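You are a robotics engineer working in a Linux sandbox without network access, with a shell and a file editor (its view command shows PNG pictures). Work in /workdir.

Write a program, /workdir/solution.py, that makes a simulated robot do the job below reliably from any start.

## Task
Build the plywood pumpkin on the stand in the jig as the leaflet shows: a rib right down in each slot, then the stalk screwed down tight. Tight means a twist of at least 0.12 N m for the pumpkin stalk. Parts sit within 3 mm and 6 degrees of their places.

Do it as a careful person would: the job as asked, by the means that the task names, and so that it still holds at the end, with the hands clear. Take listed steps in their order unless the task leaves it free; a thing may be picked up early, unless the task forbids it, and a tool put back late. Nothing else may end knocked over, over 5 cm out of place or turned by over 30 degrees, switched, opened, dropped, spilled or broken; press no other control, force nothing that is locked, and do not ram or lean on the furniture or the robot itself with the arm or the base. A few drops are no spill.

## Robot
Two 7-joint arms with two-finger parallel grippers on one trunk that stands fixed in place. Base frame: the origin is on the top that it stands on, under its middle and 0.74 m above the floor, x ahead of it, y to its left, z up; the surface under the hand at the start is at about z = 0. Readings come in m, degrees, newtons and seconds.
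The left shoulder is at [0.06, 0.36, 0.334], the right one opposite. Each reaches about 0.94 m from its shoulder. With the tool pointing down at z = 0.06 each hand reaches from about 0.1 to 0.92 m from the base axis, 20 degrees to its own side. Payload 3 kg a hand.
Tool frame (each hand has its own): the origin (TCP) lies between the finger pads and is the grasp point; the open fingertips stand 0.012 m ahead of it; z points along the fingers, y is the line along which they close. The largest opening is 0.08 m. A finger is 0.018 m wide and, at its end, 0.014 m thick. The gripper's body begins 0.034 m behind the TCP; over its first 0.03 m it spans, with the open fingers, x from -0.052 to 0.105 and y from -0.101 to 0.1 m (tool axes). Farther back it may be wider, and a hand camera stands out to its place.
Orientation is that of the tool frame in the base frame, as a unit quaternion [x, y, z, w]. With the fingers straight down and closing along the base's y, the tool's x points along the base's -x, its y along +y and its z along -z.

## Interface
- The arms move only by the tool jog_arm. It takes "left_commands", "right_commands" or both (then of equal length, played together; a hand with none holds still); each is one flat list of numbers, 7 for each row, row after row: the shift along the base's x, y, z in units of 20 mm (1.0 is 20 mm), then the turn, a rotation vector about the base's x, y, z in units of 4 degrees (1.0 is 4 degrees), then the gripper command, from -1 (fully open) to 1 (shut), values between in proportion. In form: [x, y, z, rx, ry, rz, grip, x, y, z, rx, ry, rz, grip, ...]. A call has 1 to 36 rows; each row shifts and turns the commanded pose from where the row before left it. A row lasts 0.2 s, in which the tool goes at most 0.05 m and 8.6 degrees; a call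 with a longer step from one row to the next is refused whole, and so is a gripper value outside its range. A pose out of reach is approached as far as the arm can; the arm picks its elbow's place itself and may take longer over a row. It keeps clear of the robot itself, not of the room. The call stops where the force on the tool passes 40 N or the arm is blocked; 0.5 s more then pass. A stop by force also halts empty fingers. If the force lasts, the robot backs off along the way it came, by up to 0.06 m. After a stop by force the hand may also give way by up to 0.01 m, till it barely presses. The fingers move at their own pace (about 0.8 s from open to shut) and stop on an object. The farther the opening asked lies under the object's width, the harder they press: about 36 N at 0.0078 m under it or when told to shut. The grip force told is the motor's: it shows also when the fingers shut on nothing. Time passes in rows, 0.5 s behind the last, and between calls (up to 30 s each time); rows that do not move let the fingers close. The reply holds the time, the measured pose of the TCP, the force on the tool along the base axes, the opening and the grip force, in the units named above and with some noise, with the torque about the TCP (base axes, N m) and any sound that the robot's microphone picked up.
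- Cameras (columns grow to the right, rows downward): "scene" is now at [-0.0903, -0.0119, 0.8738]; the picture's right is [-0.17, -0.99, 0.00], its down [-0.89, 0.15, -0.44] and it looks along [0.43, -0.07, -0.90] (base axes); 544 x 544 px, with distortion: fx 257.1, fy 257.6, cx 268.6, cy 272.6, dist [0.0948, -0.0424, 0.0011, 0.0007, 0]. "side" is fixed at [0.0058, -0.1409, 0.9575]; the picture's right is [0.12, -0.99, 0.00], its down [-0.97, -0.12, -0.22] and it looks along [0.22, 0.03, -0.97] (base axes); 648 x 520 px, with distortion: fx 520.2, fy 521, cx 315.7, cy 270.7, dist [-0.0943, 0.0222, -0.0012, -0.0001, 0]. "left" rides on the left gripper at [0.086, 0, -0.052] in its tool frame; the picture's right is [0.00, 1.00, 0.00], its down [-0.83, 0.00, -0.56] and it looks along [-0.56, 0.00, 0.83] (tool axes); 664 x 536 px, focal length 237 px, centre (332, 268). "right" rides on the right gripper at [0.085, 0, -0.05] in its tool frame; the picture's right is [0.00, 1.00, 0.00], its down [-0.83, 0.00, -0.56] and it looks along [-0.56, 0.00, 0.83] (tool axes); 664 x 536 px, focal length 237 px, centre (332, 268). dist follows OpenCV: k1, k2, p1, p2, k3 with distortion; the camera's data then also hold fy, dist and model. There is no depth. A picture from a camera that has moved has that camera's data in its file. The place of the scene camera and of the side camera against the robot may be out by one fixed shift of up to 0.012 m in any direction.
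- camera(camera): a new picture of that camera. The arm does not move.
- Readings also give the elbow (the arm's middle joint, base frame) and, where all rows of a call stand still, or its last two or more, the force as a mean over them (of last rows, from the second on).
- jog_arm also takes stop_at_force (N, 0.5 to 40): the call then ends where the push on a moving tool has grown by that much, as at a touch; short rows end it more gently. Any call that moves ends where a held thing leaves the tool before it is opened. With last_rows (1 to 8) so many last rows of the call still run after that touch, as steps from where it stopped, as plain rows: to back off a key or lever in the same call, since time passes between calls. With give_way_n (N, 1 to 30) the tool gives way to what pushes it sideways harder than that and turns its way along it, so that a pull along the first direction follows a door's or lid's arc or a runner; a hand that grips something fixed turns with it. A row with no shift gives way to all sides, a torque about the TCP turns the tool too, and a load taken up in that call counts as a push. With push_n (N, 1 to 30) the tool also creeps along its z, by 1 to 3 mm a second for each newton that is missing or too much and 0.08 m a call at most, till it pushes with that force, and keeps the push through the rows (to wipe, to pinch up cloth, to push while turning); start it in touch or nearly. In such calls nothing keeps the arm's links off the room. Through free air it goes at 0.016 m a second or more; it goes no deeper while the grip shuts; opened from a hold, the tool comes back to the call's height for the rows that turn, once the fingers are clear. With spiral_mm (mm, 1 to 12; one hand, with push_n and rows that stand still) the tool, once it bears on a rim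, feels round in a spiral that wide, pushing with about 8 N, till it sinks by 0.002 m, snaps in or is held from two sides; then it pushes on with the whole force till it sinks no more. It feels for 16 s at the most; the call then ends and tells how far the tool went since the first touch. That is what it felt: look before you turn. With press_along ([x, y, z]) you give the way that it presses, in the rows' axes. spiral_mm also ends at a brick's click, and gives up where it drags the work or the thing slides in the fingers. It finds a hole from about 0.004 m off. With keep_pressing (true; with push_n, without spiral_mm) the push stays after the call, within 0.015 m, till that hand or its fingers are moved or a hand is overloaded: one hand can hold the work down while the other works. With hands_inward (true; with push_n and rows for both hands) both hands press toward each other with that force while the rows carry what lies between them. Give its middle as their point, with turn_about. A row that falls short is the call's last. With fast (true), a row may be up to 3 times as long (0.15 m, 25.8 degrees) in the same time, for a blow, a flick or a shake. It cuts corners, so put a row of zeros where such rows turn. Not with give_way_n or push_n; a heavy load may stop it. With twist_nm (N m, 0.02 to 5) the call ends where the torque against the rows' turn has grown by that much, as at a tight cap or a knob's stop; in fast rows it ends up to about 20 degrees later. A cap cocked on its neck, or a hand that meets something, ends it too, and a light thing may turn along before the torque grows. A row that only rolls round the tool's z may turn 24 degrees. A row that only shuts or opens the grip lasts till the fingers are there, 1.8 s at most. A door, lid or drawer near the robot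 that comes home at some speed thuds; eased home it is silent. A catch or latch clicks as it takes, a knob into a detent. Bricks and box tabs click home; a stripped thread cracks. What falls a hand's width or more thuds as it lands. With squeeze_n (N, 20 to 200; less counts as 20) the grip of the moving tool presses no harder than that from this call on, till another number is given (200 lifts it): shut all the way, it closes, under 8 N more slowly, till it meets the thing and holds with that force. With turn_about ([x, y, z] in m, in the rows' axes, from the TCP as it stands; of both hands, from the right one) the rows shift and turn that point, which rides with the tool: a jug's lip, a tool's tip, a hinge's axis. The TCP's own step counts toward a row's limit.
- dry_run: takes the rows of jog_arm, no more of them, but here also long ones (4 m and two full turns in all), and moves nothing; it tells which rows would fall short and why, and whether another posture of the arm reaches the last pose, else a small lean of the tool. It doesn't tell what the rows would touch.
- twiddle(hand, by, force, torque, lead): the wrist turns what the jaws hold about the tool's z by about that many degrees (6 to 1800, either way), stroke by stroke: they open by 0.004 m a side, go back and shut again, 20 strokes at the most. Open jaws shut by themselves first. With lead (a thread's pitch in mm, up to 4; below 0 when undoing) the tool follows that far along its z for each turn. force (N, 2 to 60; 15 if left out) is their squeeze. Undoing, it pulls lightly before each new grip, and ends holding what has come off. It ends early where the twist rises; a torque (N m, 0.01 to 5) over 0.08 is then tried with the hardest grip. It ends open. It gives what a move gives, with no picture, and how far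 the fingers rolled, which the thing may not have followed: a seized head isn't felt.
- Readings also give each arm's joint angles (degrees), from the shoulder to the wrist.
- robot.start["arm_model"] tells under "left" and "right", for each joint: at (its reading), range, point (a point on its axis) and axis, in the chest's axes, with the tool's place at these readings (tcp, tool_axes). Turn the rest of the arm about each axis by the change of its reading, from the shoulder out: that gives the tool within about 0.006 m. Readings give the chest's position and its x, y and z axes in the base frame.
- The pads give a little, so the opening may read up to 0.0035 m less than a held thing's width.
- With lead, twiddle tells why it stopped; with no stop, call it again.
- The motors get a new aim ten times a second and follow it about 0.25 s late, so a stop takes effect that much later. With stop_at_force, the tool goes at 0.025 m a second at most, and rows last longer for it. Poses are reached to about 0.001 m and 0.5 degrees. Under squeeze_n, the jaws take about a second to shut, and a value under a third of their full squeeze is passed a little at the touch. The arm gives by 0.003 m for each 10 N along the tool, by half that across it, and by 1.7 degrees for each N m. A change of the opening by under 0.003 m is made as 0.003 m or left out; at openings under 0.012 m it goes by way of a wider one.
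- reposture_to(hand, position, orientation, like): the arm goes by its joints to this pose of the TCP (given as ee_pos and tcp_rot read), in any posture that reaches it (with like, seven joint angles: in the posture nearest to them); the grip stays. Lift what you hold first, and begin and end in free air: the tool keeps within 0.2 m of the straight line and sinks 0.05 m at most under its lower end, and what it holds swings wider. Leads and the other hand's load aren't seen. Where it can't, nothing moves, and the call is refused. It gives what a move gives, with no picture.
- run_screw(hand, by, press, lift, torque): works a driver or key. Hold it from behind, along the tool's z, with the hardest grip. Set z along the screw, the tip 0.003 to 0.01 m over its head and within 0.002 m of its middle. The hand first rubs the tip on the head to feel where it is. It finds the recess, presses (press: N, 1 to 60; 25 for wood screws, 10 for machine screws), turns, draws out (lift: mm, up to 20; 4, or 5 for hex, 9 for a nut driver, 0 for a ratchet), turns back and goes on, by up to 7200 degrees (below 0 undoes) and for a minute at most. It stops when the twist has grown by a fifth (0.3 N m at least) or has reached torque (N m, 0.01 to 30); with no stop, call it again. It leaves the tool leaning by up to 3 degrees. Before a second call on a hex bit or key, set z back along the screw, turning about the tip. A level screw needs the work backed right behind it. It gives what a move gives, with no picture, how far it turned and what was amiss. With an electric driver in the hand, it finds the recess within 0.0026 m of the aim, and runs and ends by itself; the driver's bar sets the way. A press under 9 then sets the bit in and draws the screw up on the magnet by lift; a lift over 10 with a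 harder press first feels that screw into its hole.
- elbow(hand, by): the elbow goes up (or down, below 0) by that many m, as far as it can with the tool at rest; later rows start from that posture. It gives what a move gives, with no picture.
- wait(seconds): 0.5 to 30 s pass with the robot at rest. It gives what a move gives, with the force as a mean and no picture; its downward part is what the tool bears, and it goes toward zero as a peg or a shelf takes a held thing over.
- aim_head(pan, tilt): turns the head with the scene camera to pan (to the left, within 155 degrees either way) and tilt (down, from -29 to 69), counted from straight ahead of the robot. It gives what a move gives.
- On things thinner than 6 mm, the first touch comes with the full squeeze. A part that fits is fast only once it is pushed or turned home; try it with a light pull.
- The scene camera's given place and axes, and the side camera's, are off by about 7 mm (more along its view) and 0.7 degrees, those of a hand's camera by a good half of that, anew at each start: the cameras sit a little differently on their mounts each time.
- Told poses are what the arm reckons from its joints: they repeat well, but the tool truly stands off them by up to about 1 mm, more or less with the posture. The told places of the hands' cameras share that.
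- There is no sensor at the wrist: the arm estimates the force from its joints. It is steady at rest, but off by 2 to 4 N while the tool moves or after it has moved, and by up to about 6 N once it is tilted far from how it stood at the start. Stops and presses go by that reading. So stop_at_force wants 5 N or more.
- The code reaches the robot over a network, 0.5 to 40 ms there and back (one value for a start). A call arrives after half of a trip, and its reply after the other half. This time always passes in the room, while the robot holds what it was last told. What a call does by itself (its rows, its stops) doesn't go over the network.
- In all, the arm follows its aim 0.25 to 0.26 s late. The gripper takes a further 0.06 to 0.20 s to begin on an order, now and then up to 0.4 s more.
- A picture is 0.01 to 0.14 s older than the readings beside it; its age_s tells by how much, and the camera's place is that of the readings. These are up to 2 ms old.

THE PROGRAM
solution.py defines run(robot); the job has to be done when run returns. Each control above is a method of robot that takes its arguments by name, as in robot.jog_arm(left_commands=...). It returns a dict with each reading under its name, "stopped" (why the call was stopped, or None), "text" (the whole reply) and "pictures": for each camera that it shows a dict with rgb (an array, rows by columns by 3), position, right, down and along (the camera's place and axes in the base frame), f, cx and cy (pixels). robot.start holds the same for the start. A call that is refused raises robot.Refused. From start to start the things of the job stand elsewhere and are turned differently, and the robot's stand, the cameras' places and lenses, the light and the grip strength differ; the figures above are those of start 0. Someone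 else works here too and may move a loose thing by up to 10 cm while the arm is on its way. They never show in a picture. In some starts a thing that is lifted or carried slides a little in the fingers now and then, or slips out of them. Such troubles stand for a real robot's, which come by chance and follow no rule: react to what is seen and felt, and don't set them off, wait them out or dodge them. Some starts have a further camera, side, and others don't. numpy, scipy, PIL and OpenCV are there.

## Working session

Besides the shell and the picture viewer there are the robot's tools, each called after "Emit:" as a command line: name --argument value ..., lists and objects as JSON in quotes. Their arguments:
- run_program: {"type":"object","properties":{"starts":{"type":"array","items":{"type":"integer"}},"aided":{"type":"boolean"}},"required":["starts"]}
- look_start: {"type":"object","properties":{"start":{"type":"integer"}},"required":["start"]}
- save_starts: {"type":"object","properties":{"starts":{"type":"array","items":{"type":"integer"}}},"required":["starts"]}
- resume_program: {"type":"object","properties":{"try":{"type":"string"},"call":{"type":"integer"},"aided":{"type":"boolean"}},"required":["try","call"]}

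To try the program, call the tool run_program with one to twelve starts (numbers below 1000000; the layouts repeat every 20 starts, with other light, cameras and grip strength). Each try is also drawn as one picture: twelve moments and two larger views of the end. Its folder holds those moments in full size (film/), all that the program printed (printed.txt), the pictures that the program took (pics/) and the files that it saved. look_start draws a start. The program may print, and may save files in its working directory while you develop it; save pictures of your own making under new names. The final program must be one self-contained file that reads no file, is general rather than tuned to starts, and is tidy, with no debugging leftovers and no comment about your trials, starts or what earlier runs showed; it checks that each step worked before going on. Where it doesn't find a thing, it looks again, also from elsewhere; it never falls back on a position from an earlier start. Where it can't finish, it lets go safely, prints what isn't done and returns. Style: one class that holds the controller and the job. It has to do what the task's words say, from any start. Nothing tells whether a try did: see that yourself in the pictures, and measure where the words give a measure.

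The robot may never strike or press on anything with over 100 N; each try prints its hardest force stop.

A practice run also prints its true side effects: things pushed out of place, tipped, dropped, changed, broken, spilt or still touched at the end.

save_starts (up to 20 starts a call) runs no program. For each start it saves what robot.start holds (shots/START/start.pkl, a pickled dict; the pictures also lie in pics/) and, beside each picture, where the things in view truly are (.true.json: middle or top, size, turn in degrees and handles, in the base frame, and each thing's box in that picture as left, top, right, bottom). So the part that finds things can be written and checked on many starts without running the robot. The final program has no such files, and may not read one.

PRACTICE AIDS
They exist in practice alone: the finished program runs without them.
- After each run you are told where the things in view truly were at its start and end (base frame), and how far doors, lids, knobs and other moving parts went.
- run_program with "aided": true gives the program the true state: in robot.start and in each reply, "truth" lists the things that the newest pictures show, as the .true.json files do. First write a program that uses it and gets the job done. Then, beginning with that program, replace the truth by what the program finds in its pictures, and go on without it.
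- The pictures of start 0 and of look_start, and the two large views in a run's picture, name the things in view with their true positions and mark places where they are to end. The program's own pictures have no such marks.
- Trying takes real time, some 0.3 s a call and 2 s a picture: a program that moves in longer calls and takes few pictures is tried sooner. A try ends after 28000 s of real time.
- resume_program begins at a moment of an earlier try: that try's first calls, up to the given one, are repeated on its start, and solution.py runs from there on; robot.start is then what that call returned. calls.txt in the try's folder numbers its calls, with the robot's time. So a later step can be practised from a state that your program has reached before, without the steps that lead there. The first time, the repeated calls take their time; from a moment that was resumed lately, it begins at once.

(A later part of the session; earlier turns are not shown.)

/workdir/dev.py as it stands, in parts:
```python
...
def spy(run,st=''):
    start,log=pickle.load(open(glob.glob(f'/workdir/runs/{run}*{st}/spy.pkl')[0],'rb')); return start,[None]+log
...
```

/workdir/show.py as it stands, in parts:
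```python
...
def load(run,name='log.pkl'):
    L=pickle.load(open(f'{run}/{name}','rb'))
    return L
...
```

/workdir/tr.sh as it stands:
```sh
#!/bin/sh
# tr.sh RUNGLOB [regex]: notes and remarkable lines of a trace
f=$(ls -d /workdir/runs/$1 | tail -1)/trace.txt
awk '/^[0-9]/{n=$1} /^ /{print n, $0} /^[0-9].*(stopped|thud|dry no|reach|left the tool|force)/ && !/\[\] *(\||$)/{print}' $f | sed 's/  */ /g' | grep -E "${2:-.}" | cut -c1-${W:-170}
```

Emit:
run_program --starts '[100,101,102,103,104,105,106,107,108,109,110,111]'

```text
start 100: the program ran to its end; ended at 477 s after 321 calls; force stops 0; side effects: none; picture: runs/035_start100/film.png
truly, at the start (base frame, m): pumpkin rib middle [0.3, 0.051, 0.067], turned 90.0 degrees; pumpkin rib middle [0.365, 0.051, 0.067], turned 90.0 degrees; pumpkin rib middle [0.43, 0.051, 0.067], turned 90.0 degrees; pumpkin rib middle [0.3, -0.321, 0.067], turned -90.0 degrees; pumpkin rib middle [0.365, -0.321, 0.067], turned -90.0 degrees; pumpkin rib middle [0.43, -0.321, 0.067], turned -90.0 degrees; pumpkin stalk middle [0.17, -0.247, 0.021], turned -78.0 degrees; pumpkin leaflet middle [0.59, -0.081, 0.133], turned -85.0 degrees; slotted oak stand middle [0.365, -0.135, 0.064], turned -90.0 degrees; bow-tie wedge middle [0.395, 0.2, 0.007], turned -20.0 degrees; bow-tie wedge middle [0.325, 0.2, 0.007], turned -120.0 degrees; grooved frame rail middle [0.36, 0.27, 0.011], turned 0.0 degrees
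truly, at the end (base frame, m): pumpkin rib middle [0.321, -0.11, 0.067], turned 151.0 degrees; pumpkin rib middle [0.364, -0.084, 0.067], turned 90.0 degrees; pumpkin rib middle [0.408, -0.109, 0.067], turned 31.0 degrees; pumpkin rib middle [0.321, -0.16, 0.067], turned -149.0 degrees; pumpkin rib middle [0.365, -0.185, 0.067], turned -89.0 degrees; pumpkin rib middle [0.408, -0.159, 0.067], turned -29.0 degrees; pumpkin stalk middle [0.364, -0.134, 0.139], turned -35.0 degrees
Done: six ribs are down in their slots and the stalk is tight.
-0.375  pecks 6

start 101: the program ran to its end; ended at 512 s after 317 calls; force stops 0; side effects: none; picture: runs/035_start101/film.png
truly, at the start (base frame, m): pumpkin rib middle [0.3, 0.051, 0.067], turned 90.0 degrees; pumpkin rib middle [0.365, 0.051, 0.067], turned 90.0 degrees; pumpkin rib middle [0.43, 0.051, 0.067], turned 90.0 degrees; pumpkin rib middle [0.3, -0.321, 0.067], turned -90.0 degrees; pumpkin rib middle [0.365, -0.321, 0.067], turned -90.0 degrees; pumpkin rib middle [0.43, -0.321, 0.067], turned -90.0 degrees; pumpkin stalk middle [0.187, -0.118, 0.021], turned -105.0 degrees; pumpkin leaflet middle [0.615, -0.135, 0.133], turned -90.0 degrees; bow-tie wedge middle [0.395, 0.2, 0.007], turned -20.0 degrees; slotted oak stand middle [0.365, -0.135, 0.064], turned -90.0 degrees; bow-tie wedge middle [0.325, 0.2, 0.007], turned -120.0 degrees; grooved frame rail middle [0.36, 0.27, 0.011], turned 0.0 degrees; grooved frame rail middle [0.36, 0.34, 0.011], turned 0.0 degrees
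truly, at the end (base frame, m): pumpkin rib middle [0.321, -0.11, 0.067], turned 151.0 degrees; pumpkin rib middle [0.364, -0.085, 0.067], turned 91.0 degrees; pumpkin rib middle [0.408, -0.109, 0.067], turned 31.0 degrees; pumpkin rib middle [0.321, -0.161, 0.067], turned -149.0 degrees; pumpkin rib middle [0.365, -0.185, 0.067], turned -90.0 degrees; pumpkin rib middle [0.408, -0.16, 0.067], turned -29.0 degrees; pumpkin stalk middle [0.365, -0.135, 0.139], turned 132.0 degrees
Done: six ribs are down in their slots and the stalk is tight.
-0.384 PUTBACK SHOWN pecks 7

start 102: the program ran to its end; ended at 505 s after 337 calls; force stops 0; side effects: none; picture: runs/035_start102/film.png
truly, at the start (base frame, m): pumpkin rib middle [0.3, 0.051, 0.067], turned 90.0 degrees; pumpkin rib middle [0.365, 0.051, 0.067], turned 90.0 degrees; pumpkin rib middle [0.43, 0.051, 0.067], turned 90.0 degrees; pumpkin rib middle [0.3, -0.321, 0.067], turned -90.0 degrees; pumpkin rib middle [0.365, -0.321, 0.067], turned -90.0 degrees; pumpkin rib middle [0.43, -0.321, 0.067], turned -90.0 degrees; pumpkin stalk middle [0.176, -0.257, 0.021], turned -142.0 degrees; pumpkin leaflet middle [0.589, -0.212, 0.133], turned -86.0 degrees; slotted oak stand middle [0.365, -0.135, 0.064], turned -90.0 degrees; bow-tie wedge middle [0.395, 0.2, 0.007], turned -20.0 degrees; bow-tie wedge middle [0.325, 0.2, 0.007], turned -120.0 degrees; grooved frame rail middle [0.36, 0.27, 0.011], turned 0.0 degrees
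truly, at the end (base frame, m): pumpkin rib middle [0.322, -0.109, 0.067], turned 149.0 degrees; pumpkin rib middle [0.366, -0.085, 0.067], turned 89.0 degrees; pumpkin rib middle [0.409, -0.111, 0.067], turned 29.0 degrees; pumpkin rib middle [0.321, -0.16, 0.067], turned -150.0 degrees; pumpkin rib middle [0.364, -0.185, 0.067], turned -90.0 degrees; pumpkin rib middle [0.408, -0.161, 0.067], turned -31.0 degrees; pumpkin stalk middle [0.365, -0.135, 0.139], turned 10.0 degrees
Done: six ribs are down in their slots and the stalk is tight.
-0.3749  pecks 6

start 103: the program ran to its end; ended at 483 s after 303 calls; force stops 0; side effects: none; picture: runs/035_start103/film.png
truly, at the start (base frame, m): pumpkin rib middle [0.3, 0.051, 0.067], turned 90.0 degrees; pumpkin rib middle [0.365, 0.051, 0.067], turned 90.0 degrees; pumpkin rib middle [0.43, 0.051, 0.067], turned 90.0 degrees; pumpkin rib middle [0.3, -0.321, 0.067], turned -90.0 degrees; pumpkin rib middle [0.365, -0.321, 0.067], turned -90.0 degrees; pumpkin rib middle [0.43, -0.321, 0.067], turned -90.0 degrees; pumpkin stalk middle [0.126, -0.123, 0.021], turned 130.0 degrees; pumpkin leaflet middle [0.59, -0.116, 0.133], turned -85.0 degrees; slotted oak stand middle [0.365, -0.135, 0.064], turned -90.0 degrees; bow-tie wedge middle [0.395, 0.2, 0.007], turned -20.0 degrees
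truly, at the end (base frame, m): pumpkin rib middle [0.322, -0.11, 0.067], turned 150.0 degrees; pumpkin rib middle [0.365, -0.084, 0.067], turned 91.0 degrees; pumpkin rib middle [0.408, -0.11, 0.067], turned 31.0 degrees; pumpkin rib middle [0.322, -0.16, 0.067], turned -149.0 degrees; pumpkin rib middle [0.365, -0.185, 0.067], turned -90.0 degrees; pumpkin rib middle [0.408, -0.16, 0.067], turned -30.0 degrees; pumpkin stalk middle [0.365, -0.135, 0.139], turned -25.0 degrees
Done: six ribs are down in their slots and the stalk is tight.
-0.3759  pecks 6

start 104: the program ran to its end; ended at 496 s after 328 calls; force stops 0; side effects: none; picture: runs/035_start104/film.png
truly, at the start (base frame, m): pumpkin rib middle [0.3, 0.051, 0.067], turned 90.0 degrees; pumpkin rib middle [0.365, 0.051, 0.067], turned 90.0 degrees; pumpkin rib middle [0.43, 0.051, 0.067], turned 90.0 degrees; pumpkin rib middle [0.3, -0.321, 0.067], turned -90.0 degrees; pumpkin rib middle [0.365, -0.321, 0.067], turned -90.0 degrees; pumpkin rib middle [0.43, -0.321, 0.067], turned -90.0 degrees; pumpkin stalk middle [0.185, -0.217, 0.021], turned -120.0 degrees; pumpkin leaflet middle [0.571, -0.176, 0.133], turned -90.0 degrees; bow-tie wedge middle [0.395, 0.2, 0.007], turned -20.0 degrees; slotted oak stand middle [0.365, -0.135, 0.064], turned -90.0 degrees; bow-tie wedge middle [0.325, 0.2, 0.007], turned -120.0 degrees; grooved frame rail middle [0.36, 0.27, 0.011], turned 0.0 degrees; grooved frame rail middle [0.36, 0.34, 0.011], turned 0.0 degrees
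truly, at the end (base frame, m): pumpkin rib middle [0.322, -0.109, 0.067], turned 149.0 degrees; pumpkin rib middle [0.366, -0.084, 0.067], turned 90.0 degrees; pumpkin rib middle [0.409, -0.11, 0.067], turned 30.0 degrees; pumpkin rib middle [0.321, -0.159, 0.067], turned -151.0 degrees; pumpkin rib middle [0.364, -0.185, 0.067], turned -91.0 degrees; pumpkin rib middle [0.408, -0.161, 0.067], turned -31.0 degrees; pumpkin stalk middle [0.365, -0.135, 0.139], turned 163.0 degrees
Done: six ribs are down in their slots and the stalk is tight.
-0.376  pecks 6

start 105: the program ran to its end; ended at 569 s after 360 calls; force stops 0; side effects: none; picture: runs/035_start105/film.png
truly, at the start (base frame, m): pumpkin rib middle [0.3, 0.051, 0.067], turned 90.0 degrees; pumpkin rib middle [0.365, 0.051, 0.067], turned 90.0 degrees; pumpkin rib middle [0.43, 0.051, 0.067], turned 90.0 degrees; pumpkin rib middle [0.3, -0.321, 0.067], turned -90.0 degrees; pumpkin rib middle [0.365, -0.321, 0.067], turned -90.0 degrees; pumpkin rib middle [0.43, -0.321, 0.067], turned -90.0 degrees; pumpkin stalk middle [0.19, -0.218, 0.021], turned 80.0 degrees; pumpkin leaflet middle [0.584, -0.048, 0.133], turned -83.0 degrees; slotted oak stand middle [0.365, -0.135, 0.064], turned -90.0 degrees; bow-tie wedge middle [0.395, 0.2, 0.007], turned -20.0 degrees; bow-tie wedge middle [0.325, 0.2, 0.007], turned -120.0 degrees; grooved frame rail middle [0.36, 0.27, 0.011], turned 0.0 degrees; grooved frame rail middle [0.36, 0.34, 0.011], turned 0.0 degrees
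truly, at the end (base frame, m): pumpkin rib middle [0.322, -0.11, 0.067], turned 151.0 degrees; pumpkin rib middle [0.365, -0.085, 0.067], turned 90.0 degrees; pumpkin rib middle [0.409, -0.109, 0.067], turned 31.0 degrees; pumpkin rib middle [0.322, -0.161, 0.067], turned -149.0 degrees; pumpkin rib middle [0.366, -0.185, 0.067], turned -89.0 degrees; pumpkin rib middle [0.409, -0.16, 0.067], turned -29.0 degrees; pumpkin stalk middle [0.365, -0.135, 0.139], turned 167.0 degrees
Done: six ribs are down in their slots and the stalk is tight.
-0.376 LOST FOUND pecks 6

start 106: the program ran to its end; ended at 505 s after 321 calls; force stops 0; side effects: none; picture: runs/035_start106/film.png
truly, at the start (base frame, m): pumpkin rib middle [0.3, 0.051, 0.067], turned 90.0 degrees; pumpkin rib middle [0.365, 0.051, 0.067], turned 90.0 degrees; pumpkin rib middle [0.43, 0.051, 0.067], turned 90.0 degrees; pumpkin rib middle [0.3, -0.321, 0.067], turned -90.0 degrees; pumpkin rib middle [0.365, -0.321, 0.067], turned -90.0 degrees; pumpkin rib middle [0.43, -0.321, 0.067], turned -90.0 degrees; pumpkin stalk middle [0.17, -0.118, 0.021], turned 160.0 degrees; pumpkin leaflet middle [0.606, -0.033, 0.133], turned -92.0 degrees; slotted oak stand middle [0.365, -0.135, 0.064], turned -90.0 degrees; bow-tie wedge middle [0.395, 0.2, 0.007], turned -20.0 degrees; bow-tie wedge middle [0.325, 0.2, 0.007], turned -120.0 degrees; grooved frame rail middle [0.36, 0.27, 0.011], turned 0.0 degrees; grooved frame rail middle [0.36, 0.34, 0.011], turned 0.0 degrees
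truly, at the end (base frame, m): pumpkin rib middle [0.321, -0.11, 0.067], turned 150.0 degrees; pumpkin rib middle [0.365, -0.085, 0.067], turned 90.0 degrees; pumpkin rib middle [0.408, -0.11, 0.067], turned 30.0 degrees; pumpkin rib middle [0.321, -0.16, 0.067], turned -149.0 degrees; pumpkin rib middle [0.365, -0.185, 0.067], turned -90.0 degrees; pumpkin rib middle [0.408, -0.16, 0.067], turned -30.0 degrees; pumpkin stalk middle [0.365, -0.135, 0.139], turned 10.0 degrees
Done: six ribs are down in their slots and the stalk is tight.
-0.3849 PUTBACK SHOWN pecks 8

start 107: the program ran to its end; ended at 516 s after 343 calls; force stops 0; side effects: none; picture: runs/035_start107/film.png
truly, at the start (base frame, m): pumpkin rib middle [0.3, 0.051, 0.067], turned 90.0 degrees; pumpkin rib middle [0.365, 0.051, 0.067], turned 90.0 degrees; pumpkin rib middle [0.43, 0.051, 0.067], turned 90.0 degrees; pumpkin rib middle [0.3, -0.321, 0.067], turned -90.0 degrees; pumpkin rib middle [0.365, -0.321, 0.067], turned -90.0 degrees; pumpkin rib middle [0.43, -0.321, 0.067], turned -90.0 degrees; pumpkin stalk middle [0.169, -0.174, 0.021], turned -92.0 degrees; pumpkin leaflet middle [0.587, -0.122, 0.133], turned -95.0 degrees; slotted oak stand middle [0.365, -0.135, 0.064], turned -90.0 degrees; bow-tie wedge middle [0.395, 0.2, 0.007], turned -20.0 degrees; grooved frame rail middle [0.36, 0.27, 0.011], turned 0.0 degrees; bow-tie wedge middle [0.325, 0.2, 0.007], turned -120.0 degrees
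truly, at the end (base frame, m): pumpkin rib middle [0.322, -0.11, 0.067], turned 151.0 degrees; pumpkin rib middle [0.365, -0.085, 0.067], turned 90.0 degrees; pumpkin rib middle [0.408, -0.109, 0.067], turned 31.0 degrees; pumpkin rib middle [0.322, -0.16, 0.067], turned -149.0 degrees; pumpkin rib middle [0.365, -0.185, 0.067], turned -89.0 degrees; pumpkin rib middle [0.409, -0.16, 0.067], turned -30.0 degrees; pumpkin stalk middle [0.365, -0.135, 0.139], turned -85.0 degrees
Done: six ribs are down in their slots and the stalk is tight.
-0.3751 STAGES STAGES pecks 6

start 108: the program ran to its end; ended at 765 s after 661 calls; force stops 0; side effects: none; picture: runs/035_start108/film.png
truly, at the start (base frame, m): pumpkin rib middle [0.25, 0.051, 0.067], turned 90.0 degrees; pumpkin rib middle [0.315, 0.051, 0.067], turned 90.0 degrees; pumpkin rib middle [0.38, 0.051, 0.067], turned 90.0 degrees; pumpkin rib middle [0.25, -0.321, 0.067], turned -90.0 degrees; pumpkin rib middle [0.315, -0.321, 0.067], turned -90.0 degrees; pumpkin rib middle [0.38, -0.321, 0.067], turned -90.0 degrees; pumpkin stalk middle [0.067, -0.179, 0.021], turned 42.0 degrees; pumpkin leaflet middle [0.542, -0.126, 0.133], turned -86.0 degrees; slotted oak stand middle [0.315, -0.135, 0.064], turned -90.0 degrees; bow-tie wedge middle [0.345, 0.2, 0.007], turned -20.0 degrees
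truly, at the end (base frame, m): pumpkin rib middle [0.271, -0.109, 0.067], turned 150.0 degrees; pumpkin rib middle [0.314, -0.084, 0.067], turned 90.0 degrees; pumpkin rib middle [0.358, -0.109, 0.067], turned 30.0 degrees; pumpkin rib middle [0.271, -0.159, 0.067], turned -150.0 degrees; pumpkin rib middle [0.314, -0.184, 0.067], turned -90.0 degrees; pumpkin rib middle [0.358, -0.16, 0.067], turned -30.0 degrees; pumpkin stalk middle [0.315, -0.134, 0.139], turned -96.0 degrees
Done: six ribs are down in their slots and the stalk is tight.
-0.3961 LOST FOUND STAGES LAYDOWN FOUND TWISTED STAGES pecks 6

start 109: the program ran to its end; ended at 501 s after 308 calls; force stops 0; side effects: none; picture: runs/035_start109/film.png
truly, at the start (base frame, m): pumpkin rib middle [0.3, 0.051, 0.067], turned 90.0 degrees; pumpkin rib middle [0.365, 0.051, 0.067], turned 90.0 degrees; pumpkin rib middle [0.43, 0.051, 0.067], turned 90.0 degrees; pumpkin rib middle [0.3, -0.321, 0.067], turned -90.0 degrees; pumpkin rib middle [0.365, -0.321, 0.067], turned -90.0 degrees; pumpkin rib middle [0.43, -0.321, 0.067], turned -90.0 degrees; pumpkin stalk middle [0.173, -0.221, 0.021], turned 138.0 degrees; pumpkin leaflet middle [0.569, -0.096, 0.133], turned -88.0 degrees; bow-tie wedge middle [0.395, 0.2, 0.007], turned -20.0 degrees; slotted oak stand middle [0.365, -0.135, 0.064], turned -90.0 degrees; bow-tie wedge middle [0.325, 0.2, 0.007], turned -120.0 degrees; grooved frame rail middle [0.36, 0.27, 0.011], turned 0.0 degrees; grooved frame rail middle [0.36, 0.34, 0.011], turned 0.0 degrees
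truly, at the end (base frame, m): pumpkin rib middle [0.321, -0.11, 0.067], turned 151.0 degrees; pumpkin rib middle [0.364, -0.084, 0.067], turned 91.0 degrees; pumpkin rib middle [0.408, -0.109, 0.067], turned 31.0 degrees; pumpkin rib middle [0.321, -0.16, 0.067], turned -150.0 degrees; pumpkin rib middle [0.365, -0.185, 0.067], turned -90.0 degrees; pumpkin rib middle [0.408, -0.159, 0.067], turned -29.0 degrees; pumpkin stalk middle [0.365, -0.134, 0.139], turned -116.0 degrees
Done: six ribs are down in their slots and the stalk is tight.
-0.3759  pecks 7

start 110: the program ran to its end; ended at 488 s after 302 calls; force stops 0; side effects: none; picture: runs/035_start110/film.png
truly, at the start (base frame, m): pumpkin rib middle [0.3, 0.051, 0.067], turned 90.0 degrees; pumpkin rib middle [0.365, 0.051, 0.067], turned 90.0 degrees; pumpkin rib middle [0.43, 0.051, 0.067], turned 90.0 degrees; pumpkin rib middle [0.3, -0.321, 0.067], turned -90.0 degrees; pumpkin rib middle [0.365, -0.321, 0.067], turned -90.0 degrees; pumpkin rib middle [0.43, -0.321, 0.067], turned -90.0 degrees; pumpkin stalk middle [0.239, -0.207, 0.021], turned 163.0 degrees; pumpkin leaflet middle [0.598, -0.212, 0.133], turned -97.0 degrees; slotted oak stand middle [0.365, -0.135, 0.064], turned -90.0 degrees; bow-tie wedge middle [0.395, 0.2, 0.007], turned -20.0 degrees; bow-tie wedge middle [0.325, 0.2, 0.007], turned -120.0 degrees; grooved frame rail middle [0.36, 0.27, 0.011], turned 0.0 degrees
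truly, at the end (base frame, m): pumpkin rib middle [0.322, -0.11, 0.067], turned 151.0 degrees; pumpkin rib middle [0.365, -0.085, 0.067], turned 90.0 degrees; pumpkin rib middle [0.408, -0.11, 0.067], turned 31.0 degrees; pumpkin rib middle [0.322, -0.16, 0.067], turned -149.0 degrees; pumpkin rib middle [0.365, -0.185, 0.067], turned -90.0 degrees; pumpkin rib middle [0.408, -0.16, 0.067], turned -29.0 degrees; pumpkin stalk middle [0.365, -0.135, 0.139], turned -44.0 degrees
Done: six ribs are down in their slots and the stalk is tight.
-0.3751 STALK pecks 6

start 111: the program ran to its end; ended at 1047 s after 697 calls; force stops 0; side effects: none; picture: runs/035_start111/film.png
truly, at the start (base frame, m): pumpkin rib middle [0.3, 0.051, 0.067], turned 90.0 degrees; pumpkin rib middle [0.365, 0.051, 0.067], turned 90.0 degrees; pumpkin rib middle [0.43, 0.051, 0.067], turned 90.0 degrees; pumpkin rib middle [0.3, -0.321, 0.067], turned -90.0 degrees; pumpkin rib middle [0.365, -0.321, 0.067], turned -90.0 degrees; pumpkin rib middle [0.43, -0.321, 0.067], turned -90.0 degrees; pumpkin stalk middle [0.141, -0.166, 0.021], turned 18.0 degrees; pumpkin leaflet middle [0.587, -0.071, 0.133], turned -85.0 degrees; slotted oak stand middle [0.365, -0.135, 0.064], turned -90.0 degrees; bow-tie wedge middle [0.395, 0.2, 0.007], turned -20.0 degrees
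truly, at the end (base frame, m): pumpkin rib middle [0.321, -0.16, 0.067], turned -149.0 degrees; pumpkin rib middle [0.364, -0.084, 0.067], turned 90.0 degrees; pumpkin rib middle [0.407, -0.109, 0.067], turned 30.0 degrees; pumpkin rib middle [0.321, -0.11, 0.067], turned 151.0 degrees; pumpkin rib middle [0.365, -0.185, 0.067], turned -89.0 degrees; pumpkin rib middle [0.408, -0.159, 0.067], turned -30.0 degrees; pumpkin stalk middle [0.364, -0.134, 0.139], turned -140.0 degrees
Done: six ribs are down in their slots and the stalk is tight.
-0.4251 PUTBACK SHOWN BACKOFF SHOWN BACKOFF BACKOFF SHOWN LAYDOWN FOUND ASIDE LOST FOUND STAGES STAGES BACKOFF pecks 56
```

```bash
cd /workdir; W=200 ./tr.sh 035_start111 | grep -v "check\|stand \|dry no\|survey\| via \|refused\| spot \|foot\|turned\|the force on the tool changed" | cut -c1-200 | head -150
```

```text
89 plan right 20.0 hold [ 59. 0. 101.] [180. 0. 180.] 0.024 lean 0 [48.1, 16.7, 0.6, 125.0, -0.6, 38.3, -41.1]
90 racked [-0.7 0.9 -0.1] [ 0. 0. -0.] 0.91 0.77
95 racked [0.4 0.2 0. ] [0. 0.1 0. ] 0.88 0.69
97 held [([[0.0, -0.1, -0.0], [0.0, 0.0, -0.0]], 0.87, 0.92), ([[-0.6, -0.1, 1.0], [-0.7, -0.1, 1.0]], 0.8, 0.92)]
98 held [([[0.0, 0.0, -0.0], [0.0, 0.0, -0.0]], 0.83, 0.92), ([[-0.5, -0.0, 0.9], [-0.6, -0.0, 0.9]], 0.85, 0.92)]
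98 carry 1
101 held [([[-0.0, 0.4, -0.0], [-0.0, 0.1, -0.0]], 0.75, 0.44), ([[-0.4, 0.4, 0.6], [-0.5, 0.1, 0.6]], 0.7, 0.89)]
103 gap -0.1 [[0.9, 0.1], [0.6, 0.0]]
112 plan right 14.1 hold [ 59. 0. 101.] [180. 0. 180.] 0.024 lean 0 [50.7, 11.1, 3.3, 133.5, -1.2, 35.4, -35.2]
113 racked [-0.2 0.5 -0.2] [-0. -0. 0.] 0.9 0.62
118 racked [ 0.2 0.3 -0.1] [ 0. 0.1 -0. ] 0.86 0.62
120 held [([[0.0, -0.2, 0.0], [0.0, -0.0, 0.0]], 0.9, 0.77), ([[-0.2, -0.2, -0.4], [0.3, 0.0, -0.2]], 0.86, 0.77)]
121 held [([[0.0, -0.0, -0.0], [0.0, -0.0, -0.0]], 0.89, 0.85), ([[-0.2, -0.0, -0.4], [0.3, 0.0, -0.3]], 0.87, 0.77)]
121 carry 1
124 held [([[0.0, 0.1, -0.0], [0.0, 0.0, -0.0]], 0.86, 0.89), ([[0.9, 0.1, -0.2], [0.4, 0.0, -0.4]], 0.84, 0.89)]
126 gap -1.3 [[0.5, -0.0], [1.1, -0.1]]
135 plan right 20.9 hold [ 59. 0. 101.] [180. 0. 180.] 0.024 lean 0 [48.6, 6.4, 11.5, 140.5, -2.5, 33.2, -28.0]
136 racked [-0.1 0.7 -0.1] [-0.1 -0.1 -0.1] 0.91 0.62
141 racked [ 0.1 0. -0.1] [ 0.1 0.1 -0.1] 0.89 0.62
143 held [([[-0.0, 0.3, -0.0], [-0.0, 0.3, -0.0]], 0.15, 0.0), ([[-0.2, 0.2, -0.8], [-0.3, 1.0, -0.8]], 0.29, 0.31)]
145 racked [ 0.3 -0. 0. ] [0.2 0. 0.1] 0.71 0.62
145 PUTBACK [ -0. -0.8 -30.1] [-0. -0. -0.1] False
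147 held [([[-0.0, 0.3, -0.0], [-0.0, 0.1, -0.0]], 0.15, 0.0), ([[-0.2, 0.1, -0.7], [-0.3, 1.0, -0.7]], 0.3, 0.31)]
160 SHOWN (array([ 53.6, 1.2, 134.5]), '[ -1.6 -0.3 -30. ] [0.5 3.2 0.2]', 0.95)
160 own view [ 0.7 0.2 -0.8] [ 0. 0.2 -0.1] 0.89 0.62
160 carry 1
163 held [([[0.0, 0.4, 0.0], [0.0, 0.0, 0.0]], 0.9, 0.89), ([[0.7, 0.3, -0.3], [0.4, 0.0, -0.4]], 0.89, 0.89)]
165 gap 10.2 [[0.7, -0.3], [0.7, -0.6]]
166 firm 13 9.7
168 gap 10.1 [[0.3, -1.5], [0.1, -0.8]]
169 firm 13 9.9
171 gap 10.1 [[-0.7, 0.7], [-0.7, 0.4]]
172 firm 13 9.5
174 gap 9.4 [[-0.5, -0.5], [-0.5, -0.8]]
175 firm 13 9.3
177 held [([[0.0, 0.6, 0.0], [0.0, 0.2, 0.0]], 0.76, 0.11), ([[0.4, 0.5, 1.0], [0.5, 0.2, 1.0]], 0.85, 0.78)]
179 gap 10.3 [[0.1, -0.2], [0.1, 0.0]]
180 firm 13 10.2
182 gap 10.2 [[0.8, 0.1], [0.8, 0.3]]
183 firm 13 10.1
185 gap 10.4 [[0.3, 2.4], [0.4, 2.1]]
186 firm 13 10.5
188 gap 9.8 [[0.1, -0.7], [0.5, -0.6]]
189 firm 13 9.6
191 gap 9.5 [[-0.4, -0.0], [-0.1, 0.3]]
192 firm 13 9.2
194 held [([[-0.0, 1.0, 0.0], [-0.0, 0.1, 0.0]], 0.77, 0.33), ([[-1.2, 1.1, 1.0], [0.1, 0.0, 1.3]], 0.89, 0.8)]
196 gap 10.0 [[0.1, 0.5], [0.5, 0.3]]
197 firm 13 9.9
199 gap 9.5 [[0.7, -0.1], [2.3, 0.2]]
200 firm 13 9.6
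202 gap 9.8 [[3.5, 0.7], [2.3, 0.3]]
203 firm 13 9.7
205 gap 9.7 [[-2.1, -0.0], [1.2, 0.1]]
206 firm 13 9.6
208 gap 9.4 [[-2.7, 0.1], [1.3, 0.1]]
209 firm 13 9.4
210 BACKOFF
212 held [([[0.0, -1.6, -0.0], [0.0, -0.2, -0.0]], 0.76, 0.0), ([[2.0, -1.5, -0.9], [0.6, -0.2, -1.3]], 0.81, 0.31)]
225 SHOWN (array([ 51.9, 0.9, 135.9]), '[-8.1 -1.6 0.9] [-0.2 3.2 0.2]', 0.91)
225 own view [ 1.2 -0.2 -0.5] [-0.6 0.1 -0.3] 0.87 0.46
225 carry by travel
232 held [([[0.1, 0.1, -0.0], [0.0, 0.0, -0.0]], 0.89, 0.85), ([[0.3, 0.1, -0.6], [0.2, 0.0, -0.7]], 0.93, 0.85)]
234 held [([[0.0, 0.0, -0.0], [0.0, -0.0, -0.0]], 0.85, 0.44), ([[0.6, 0.0, -0.7], [0.2, 0.0, -0.8]], 0.86, 0.56)]
236 gap 10.1 [[0.3, -0.7], [0.3, -0.6]]
237 firm 13 9.5
239 gap 9.1 [[-0.2, 0.2], [-0.1, -0.2]]
240 firm 13 8.9
242 gap 8.9 [[-0.7, 0.9], [-0.6, 1.3]]
243 firm 13 8.9
245 gap 8.6 [[-0.7, -0.5], [-0.7, -0.4]]
246 firm 13 8.3
248 held [([[0.0, 1.3, 0.0], [0.0, 0.3, 0.0]], 0.72, 0.0), ([[0.1, 1.5, 1.6], [0.7, 0.3, 1.8]], 0.89, 0.89)]
250 gap 10.0 [[-0.5, 1.5], [-0.5, 0.8]]
251 firm 13 10.0
253 gap 9.9 [[0.9, 0.0], [0.8, 0.0]]
254 firm 13 9.7
256 gap 10.2 [[0.4, 1.0], [0.7, 1.1]]
257 firm 13 10.0
259 gap 10.0 [[0.3, -0.1], [0.7, -0.5]]
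260 firm 13 9.8
262 gap 10.1 [[-0.5, 0.8], [0.0, 0.4]]
263 firm 13 9.9
265 held [([[-0.0, 0.7, 0.0], [-0.0, 0.1, 0.0]], 0.54, 0.11), ([[-0.2, 0.9, 1.4], [-0.2, 0.1, 1.4]], 0.64, 0.89)]
265 BACKOFF
267 held [([[-0.0, 0.2, 0.0], [-0.0, 0.1, 0.0]], 0.37, 0.31), ([[-1.1, 3.0, 1.3], [-0.3, 0.2, 1.5]], 0.89, 0.62)]
267 carry by travel
274 held [([[-0.0, -0.3, -0.0], [-0.0, -0.1, -0.0]], 0.75, 0.62), ([[-2.9, -0.2, 0.8], [-1.3, 0.0, 1.2]], 0.88, 0.62)]
276 held [([[-0.0, -0.2, 0.0], [0.0, -0.1, 0.0]], 0.91, 0.89), ([[-1.0, -0.2, 0.3], [-0.4, -0.0, 0.5]], 0.93, 0.89)]
278 gap 11.3 [[0.4, 1.3], [0.8, 1.1]]
279 firm 13 11.1
281 gap 11.4 [[0.4, -0.3], [0.3, -0.4]]
282 firm 13 11.3
284 gap 11.4 [[-0.2, 0.6], [-0.3, 0.5]]
285 firm 13 11.4
287 gap 11.2 [[-0.5, -0.6], [-0.5, -0.6]]
288 firm 13 11.1
290 held [([[0.0, 0.1, 0.0], [0.0, -0.1, 0.0]], 0.56, 0.44), ([[-0.4, 0.1, -0.0], [0.5, -0.1, 0.2]], 0.61, 0.89)]
290 BACKOFF
292 held [([[-0.0, -1.4, 0.0], [-0.0, 0.1, 0.0]], 0.79, 0.31), ([[-1.8, -1.4, 0.5], [-0.8, 0.1, 0.8]], 0.78, 0.24)]
305 SHOWN (array([ 50.4, 1.1, 132.8]), '[-7.8 -1.6 3.5] [-0.2 3.4 0.2]', 0.92)
305 own view [ 0.5 -1.1 0.3] [-0.8 -0.1 -0.8] 0.86 0.88
305 LAYDOWN
312 put down [ 151.2 -102.7 4.1] [-51.7 8.2 -10.8] lean 50 18.0
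336 leaflet [-0.9 -1.3 -0. ] [ 0.1 -0. -0.1] 0.87
352 FOUND [ 153.8 -122.7 4.1] [-89.9 -0. -13.1] [ 0.226 -0.067 0.004] 0.74 1.21
352 loose plans 258 [19. 19.3 19.6 19.7]
358 plan left 19.0 hold [ 74. -10.6 71.1] [ 0. 78. 90.] 0.036 lean 12 [20.5, 31.1, 46.7, 131.5, -43.5, 45.8, -182.4]
359 pre ('[ 1.4 -0.3 -0.4] [-0.1 -0.6 0. ]', 0.88)
364 ASIDE [-6. 10. 8.]
365 jogl t503.4 [236.9 -58.9 27.6] w0.0 F[-0.6, 1.9, -1.1] ['stop_at_force'] ['row 5 : the held thing left the tool; the commanded pose is '] 
365 LOST [ 0.221 -0.056 0.017]
388 leaflet [ 1. 1.6 -0.2] [-0.1 -0. 0.1] 0.97
403 FOUND [ 155.6 -120.4 3.7] [-90. -0. -10.2] [ 0.225 -0.061 0.004] 0.88 1.37
403 loose plans 279 [18. 18.3 18.6 18.8]
408 plan left 18.3 hold [72. -9. 57.5] [-90. -78. -0.] 0.036 lean 0 [66.3, 18.1, 1.5, 142.2, -1.0, 19.7, -43.7]
409 pre ('[ 0.2 -0.1 -0.4] [ 0. -0.2 -0. ]', 0.83)
416 edge held ('[ 2.3 0.2 -3.1] [ 0.3 -1.9 -0.1]', 0.82)
424 edge held ('[0.1 0.4 0.1] [ 0.1 -0.1 -0.3]', 0.88)
424 meet left [483.1 116.9 140.5] [-47.5 16.5 127.2] 24.1 taker [ 49. 0. 114.] [180. -24. -0.]
437 held [([[0.0, 0.0, 0.0], [0.0, 0.1, 0.0]], 0.86, 0.2), ([[1.0, 0.0, 0.3], [0.7, 0.0, 0.2]], 0.9, 0.8)]
437 carry by travel
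440 STAGES
440 STAGES
447 held [([[-0.0, 0.4, -0.0], [-0.0, 0.0, -0.0]], 0.9, 0.8), ([[-0.2, 0.4, -0.5], [-0.3, 0.0, -0.6]], 0.93, 0.8)]
449 held [([[0.0, 0.1, -0.0], [0.0, 0.0, -0.0]], 0.93, 0.8), ([[0.2, 0.1, -0.3], [-0.0, 0.0, -0.3]], 0.93, 0.8)]
451 gap 11.7 [[0.9, 0.4], [1.0, 0.4]]
453 gap 12.1 [[-0.6, 0.7], [-0.3, 0.5]]
455 gap 12.1 [[-0.6, 0.8], [-0.3, 0.6]]
457 gap 12.3 [[0.2, -0.7], [-0.4, -0.9]]
459 held [([[-0.0, 0.0, -0.0], [-0.0, 0.0, -0.0]], 0.91, 0.8), ([[-0.1, 0.0, -0.1], [-0.2, 0.0, -0.1]], 0.93, 0.8)]
461 gap 12.1 [[0.0, -0.0], [0.1, 0.6]]
463 gap 12.1 [[-0.2, 0.1], [0.4, -0.4]]
465 gap 12.2 [[0.2, 0.2], [0.5, 0.7]]
467 gap 12.4 [[0.5, -0.0], [0.5, -0.5]]
469 gap 12.0 [[-1.2, 0.1], [-0.4, -0.1]]
471 held [([[-0.0, 0.1, -0.0], [-0.0, 0.0, -0.0]], 0.87, 0.8), ([[-0.5, 0.0, -0.1], [-0.4, 0.0, -0.1]], 0.93, 0.8)]
473 gap 12.3 [[1.7, -0.8], [1.6, -0.3]]
475 gap 11.9 [[0.1, -0.2], [1.8, -0.4]]
477 gap 12.0 [[2.2, 0.2], [1.6, 0.3]]
479 gap 11.7 [[-1.5, 0.2], [1.3, -0.4]]
481 gap 11.7 [[-2.6, 0.2], [0.9, 0.0]]
482 BACKOFF
484 held [([[-0.0, -0.1, -0.0], [-0.0, -0.0, -0.0]], 0.84, 0.0), ([[-1.5, -0.4, -0.5], [-1.1, -0.0, -0.4]], 0.93, 0.8)]
484 carry by travel
491 held [([[-0.0, 0.2, 0.0], [-0.0, 0.1, 0.0]], 0.78, 0.8), ([[-0.3, 0.2, 0.6], [-0.1, 0.0, 0.6]], 0.82, 0.8)]
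493 held [([[0.0, 0.0, 0.0], [0.0, -0.0, 0.0]], 0.82, 0.6), ([[-0.1, -0.1, 0.4], [0.0, -0.1, 0.4]], 0.84, 0.6)]
495 gap 11.6 [[0.7, 0.2], [0.7, 0.2]]
496 firm 13 11.6
498 gap 11.8 [[-0.5, 0.3], [-0.5, 0.3]]
```

View /workdir/runs/035_start111/film.png

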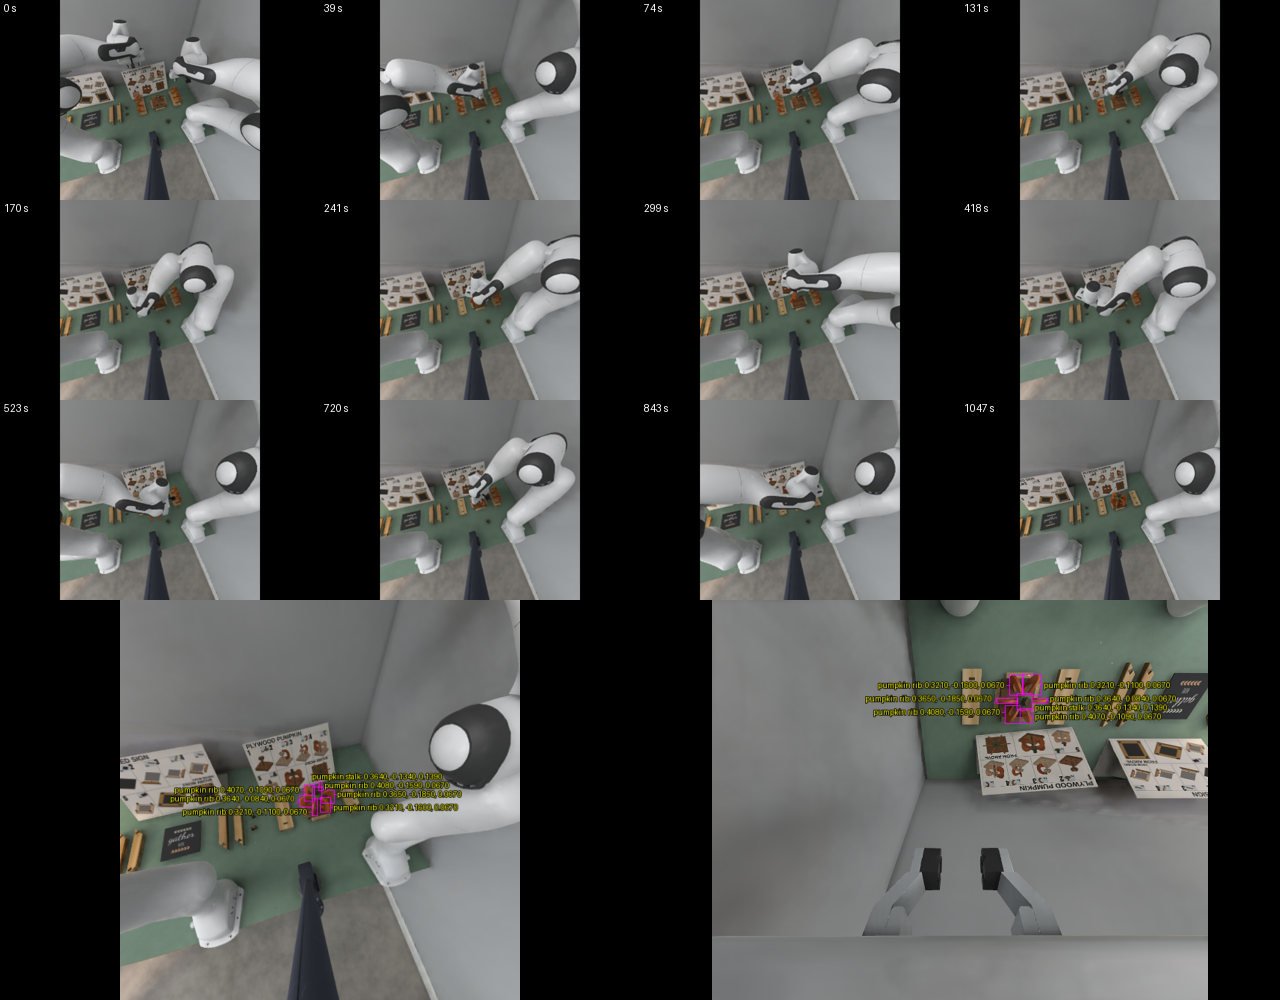

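```bash
cd /workdir; W=200 ./tr.sh 035_start111 | grep -v "dry no\|survey\| via \|refused\| spot \|foot\|turned\|the force on the tool changed" | awk '$1>=484 && $1<=600' | cut -c1-170 | head -60; grep "survey" runs/035_start111/trace.txt; python - <<'E'
import pickle
s,L=pickle.load(open('/workdir/runs/035_start111/spy.pkl','rb'))
for i,(n,k,r) in enumerate(L,1):
    if 'right_elbow' in r and r['right_elbow'][1]<-0.405: print(i,n,r['t'],r['right_elbow'],r['right_joint angles'],r['right_contact_force'],r['right_ee_pos'])
E
```

```text
484 held [([[-0.0, -0.1, -0.0], [-0.0, -0.0, -0.0]], 0.84, 0.0), ([[-1.5, -0.4, -0.5], [-1.1, -0.0, -0.4]], 0.93, 0.8)]
484 carry by travel
491 held [([[-0.0, 0.2, 0.0], [-0.0, 0.1, 0.0]], 0.78, 0.8), ([[-0.3, 0.2, 0.6], [-0.1, 0.0, 0.6]], 0.82, 0.8)]
493 stand [ 1.3 0.5 -0.1] [-0. -0. -0.2] 0.96 134
493 held [([[0.0, 0.0, 0.0], [0.0, -0.0, 0.0]], 0.82, 0.6), ([[-0.1, -0.1, 0.4], [0.0, -0.1, 0.4]], 0.84, 0.6)]
495 gap 11.6 [[0.7, 0.2], [0.7, 0.2]]
496 firm 13 11.6
498 gap 11.8 [[-0.5, 0.3], [-0.5, 0.3]]
500 gap 11.7 [[-0.0, 0.8], [-0.1, 0.6]]
502 gap 11.4 [[-0.2, -0.4], [-0.2, -0.6]]
503 firm 13 11.4
505 stand [ 0.2 -0.2 -0.1] [-0. -0. 0.] 0.95 134
505 held [([[0.0, 0.0, 0.0], [0.0, -0.1, 0.0]], 0.83, 0.4), ([[0.8, -0.0, 0.2], [0.5, -0.1, 0.1]], 0.83, 0.2)]
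507 gap 11.3 [[0.1, 0.4], [0.1, 0.3]]
508 firm 13 11.3
510 gap 11.1 [[0.8, -0.2], [1.4, 0.2]]
511 firm 13 11.2
513 gap 11.5 [[0.9, 1.0], [0.9, 0.9]]
514 firm 13 11.5
516 gap 11.2 [[0.3, -0.5], [0.8, -0.9]]
517 firm 13 11.2
519 gap 11.3 [[-0.9, 0.0], [0.5, 0.4]]
520 firm 13 11.3
522 stand [-0. -0.1 -0. ] [-0. 0. 0.] 0.97 139
522 held [([[0.0, 0.2, 0.0], [0.0, 0.0, 0.0]], 0.83, 0.4), ([[1.9, 0.3, -0.1], [1.2, 0.0, -0.3]], 0.83, 0.2)]
524 gap 9.9 [[2.2, 0.2], [2.1, 0.2]]
525 firm 13 -0.8
528 stand [-0.4 0.3 0.2] [-0. -0. 0.1] 0.79 224
528 check 210 [ 0.1 0.2 -0.5] 0.92 102
535 plan left 28.9 hold [ 59. 0. 101.] [180. 0. 180.] 0.024 lean 0 [56.1, 45.3, 19.8, 79.9, -16.6, 57.5, -10.3]
536 racked [ 0.1 -0.5 0.1] [-0. 0.1 -0.1] 0.89 0.62
541 racked [-0.2 0.3 0.1] [0.1 0. 0.2] 0.93 0.89
543 held [([[-0.0, 0.1, 0.0], [-0.0, 0.0, 0.0]], 0.94, 0.89), ([[-0.5, 0.1, 0.2], [-0.2, -0.0, 0.2]], 0.93, 0.89)]
544 held [([[-0.0, -0.0, 0.0], [-0.0, -0.0, 0.0]], 0.93, 0.89), ([[-0.4, -0.0, 0.2], [-0.2, -0.0, 0.2]], 0.93, 0.89)]
544 carry by travel
551 held [([[0.0, 0.1, 0.0], [0.0, -0.0, 0.0]], 0.94, 0.89), ([[0.1, 0.1, 0.0], [0.0, -0.0, 0.0]], 0.93, 0.89)]
553 stand [ 0.4 -0.2 0.1] [ 0.1 -0. 0.3] 0.88 319
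553 held [([[0.0, 0.1, 0.0], [0.0, -0.0, 0.0]], 0.95, 0.8), ([[-0.1, 0.1, -0.0], [0.0, -0.0, 0.0]], 0.94, 0.8)]
555 gap -0.1 [[0.1, 0.6], [-0.0, 0.3]]
558 stand [ 0.4 -0.1 -0.1] [ 0. 0. -0.] 0.89 327
558 check 150 [0.1 0.1 0.6] 0.83 60
564 plan left 19.9 hold [ 59. 0. 101.] [180. 0. 180.] 0.024 lean 0 [62.0, 56.4, -0.5, 57.0, 0.4, 66.4, -28.5]
565 racked [ 0. -0.6 -0. ] [0. 0. 0.] 0.9 0.92
570 racked [0.4 0.3 0.2] [ 0.1 0.1 -0.1] 0.94 0.89
572 held [([[-0.0, 0.0, 0.0], [-0.0, -0.0, 0.0]], 0.95, 0.89), ([[-0.2, 0.0, 0.2], [-0.2, 0.0, 0.3]], 0.96, 0.89)]
573 held [([[-0.0, -0.0, 0.0], [-0.0, -0.0, 0.0]], 0.96, 0.89), ([[-0.2, -0.0, 0.2], [-0.0, -0.0, 0.2]], 0.96, 0.89)]
573 carry 1
576 stand [-0.6 0.2 0. ] [-0.1 -0. -0.1] 0.88 288
576 held [([[-0.0, 0.1, 0.0], [-0.0, 0.0, 0.0]], 0.95, 0.8), ([[-0.6, 0.1, 0.2], [-0.3, 0.0, 0.3]], 0.95, 0.8)]
578 gap 0.1 [[-0.2, -0.3], [-0.1, -0.1]]
581 stand [-0.2 -0.3 0.4] [-0. -0. 0.1] 0.89 297
581 check 330 [0.1 0.1 0.2] 0.88 60
587 plan left 14.1 hold [ 59. 0. 101.] [180. 0. 180.] 0.024 lean 0 [53.2, 50.5, 19.3, 70.4, -17.2, 61.9, -15.5]
588 racked [-0.4 -0.3 0.2] [-0. 0.2 -0. ] 0.91 0.85
593 racked [ 0.5 -0.2 0.3] [-0.3 0.1 0.3] 0.94 0.89
595 held [([[-0.0, -0.0, 0.0], [0.0, 0.0, 0.0]], 0.94, 0.89), ([[-0.1, -0.0, 0.2], [-0.1, 0.0, 0.2]], 0.94, 0.89)]
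596 held [([[-0.0, 0.0, 0.0], [-0.0, 0.0, 0.0]], 0.94, 0.89), ([[-0.1, 0.0, 0.1], [-0.1, 0.0, 0.1]], 0.94, 0.89)]
596 carry 1
599 stand [-0.3 0.2 0. ] [-0. 0. 0.] 0.94 302
599 held [([[-0.0, 0.0, 0.0], [-0.0, 0.0, 0.0]], 0.92, 0.8), ([[-0.1, 0.0, 0.1], [-0.1, 0.0, 0.1]], 0.92, 0.8)]
    survey 10 [-0.8 -3.4 -2.5] [ 0.  -0.2 -0.1] [ 365.6 -134.4    0. ] [ 0.  -0.   0.1] [0.94, 0.95, 0.96, 0.96, 0.96, 0.97, 0.96] [ 141.7 -165.8   -0.6] [-0.  -0.1 15. ] ('[491.3 -78.    1.2] [ 0.  -0.1  5.2]', 0.95) [0.66, 0.49]
    survey [-0.8  1.6 -7.7] [-0.3  0.3  0. ] [ 364.7 -134.4   -0. ] [ 0.  -0.  -0.1] 0.87
211 jog_arm 279.7 [0.0059, -0.4251, 0.6501] [48.4, -29.6, -2.1, 159.0, 1.8, 50.1, -104.6] [0.8, -1.3, -2.2] [0.3007, -0.0989, 0.2635]
```

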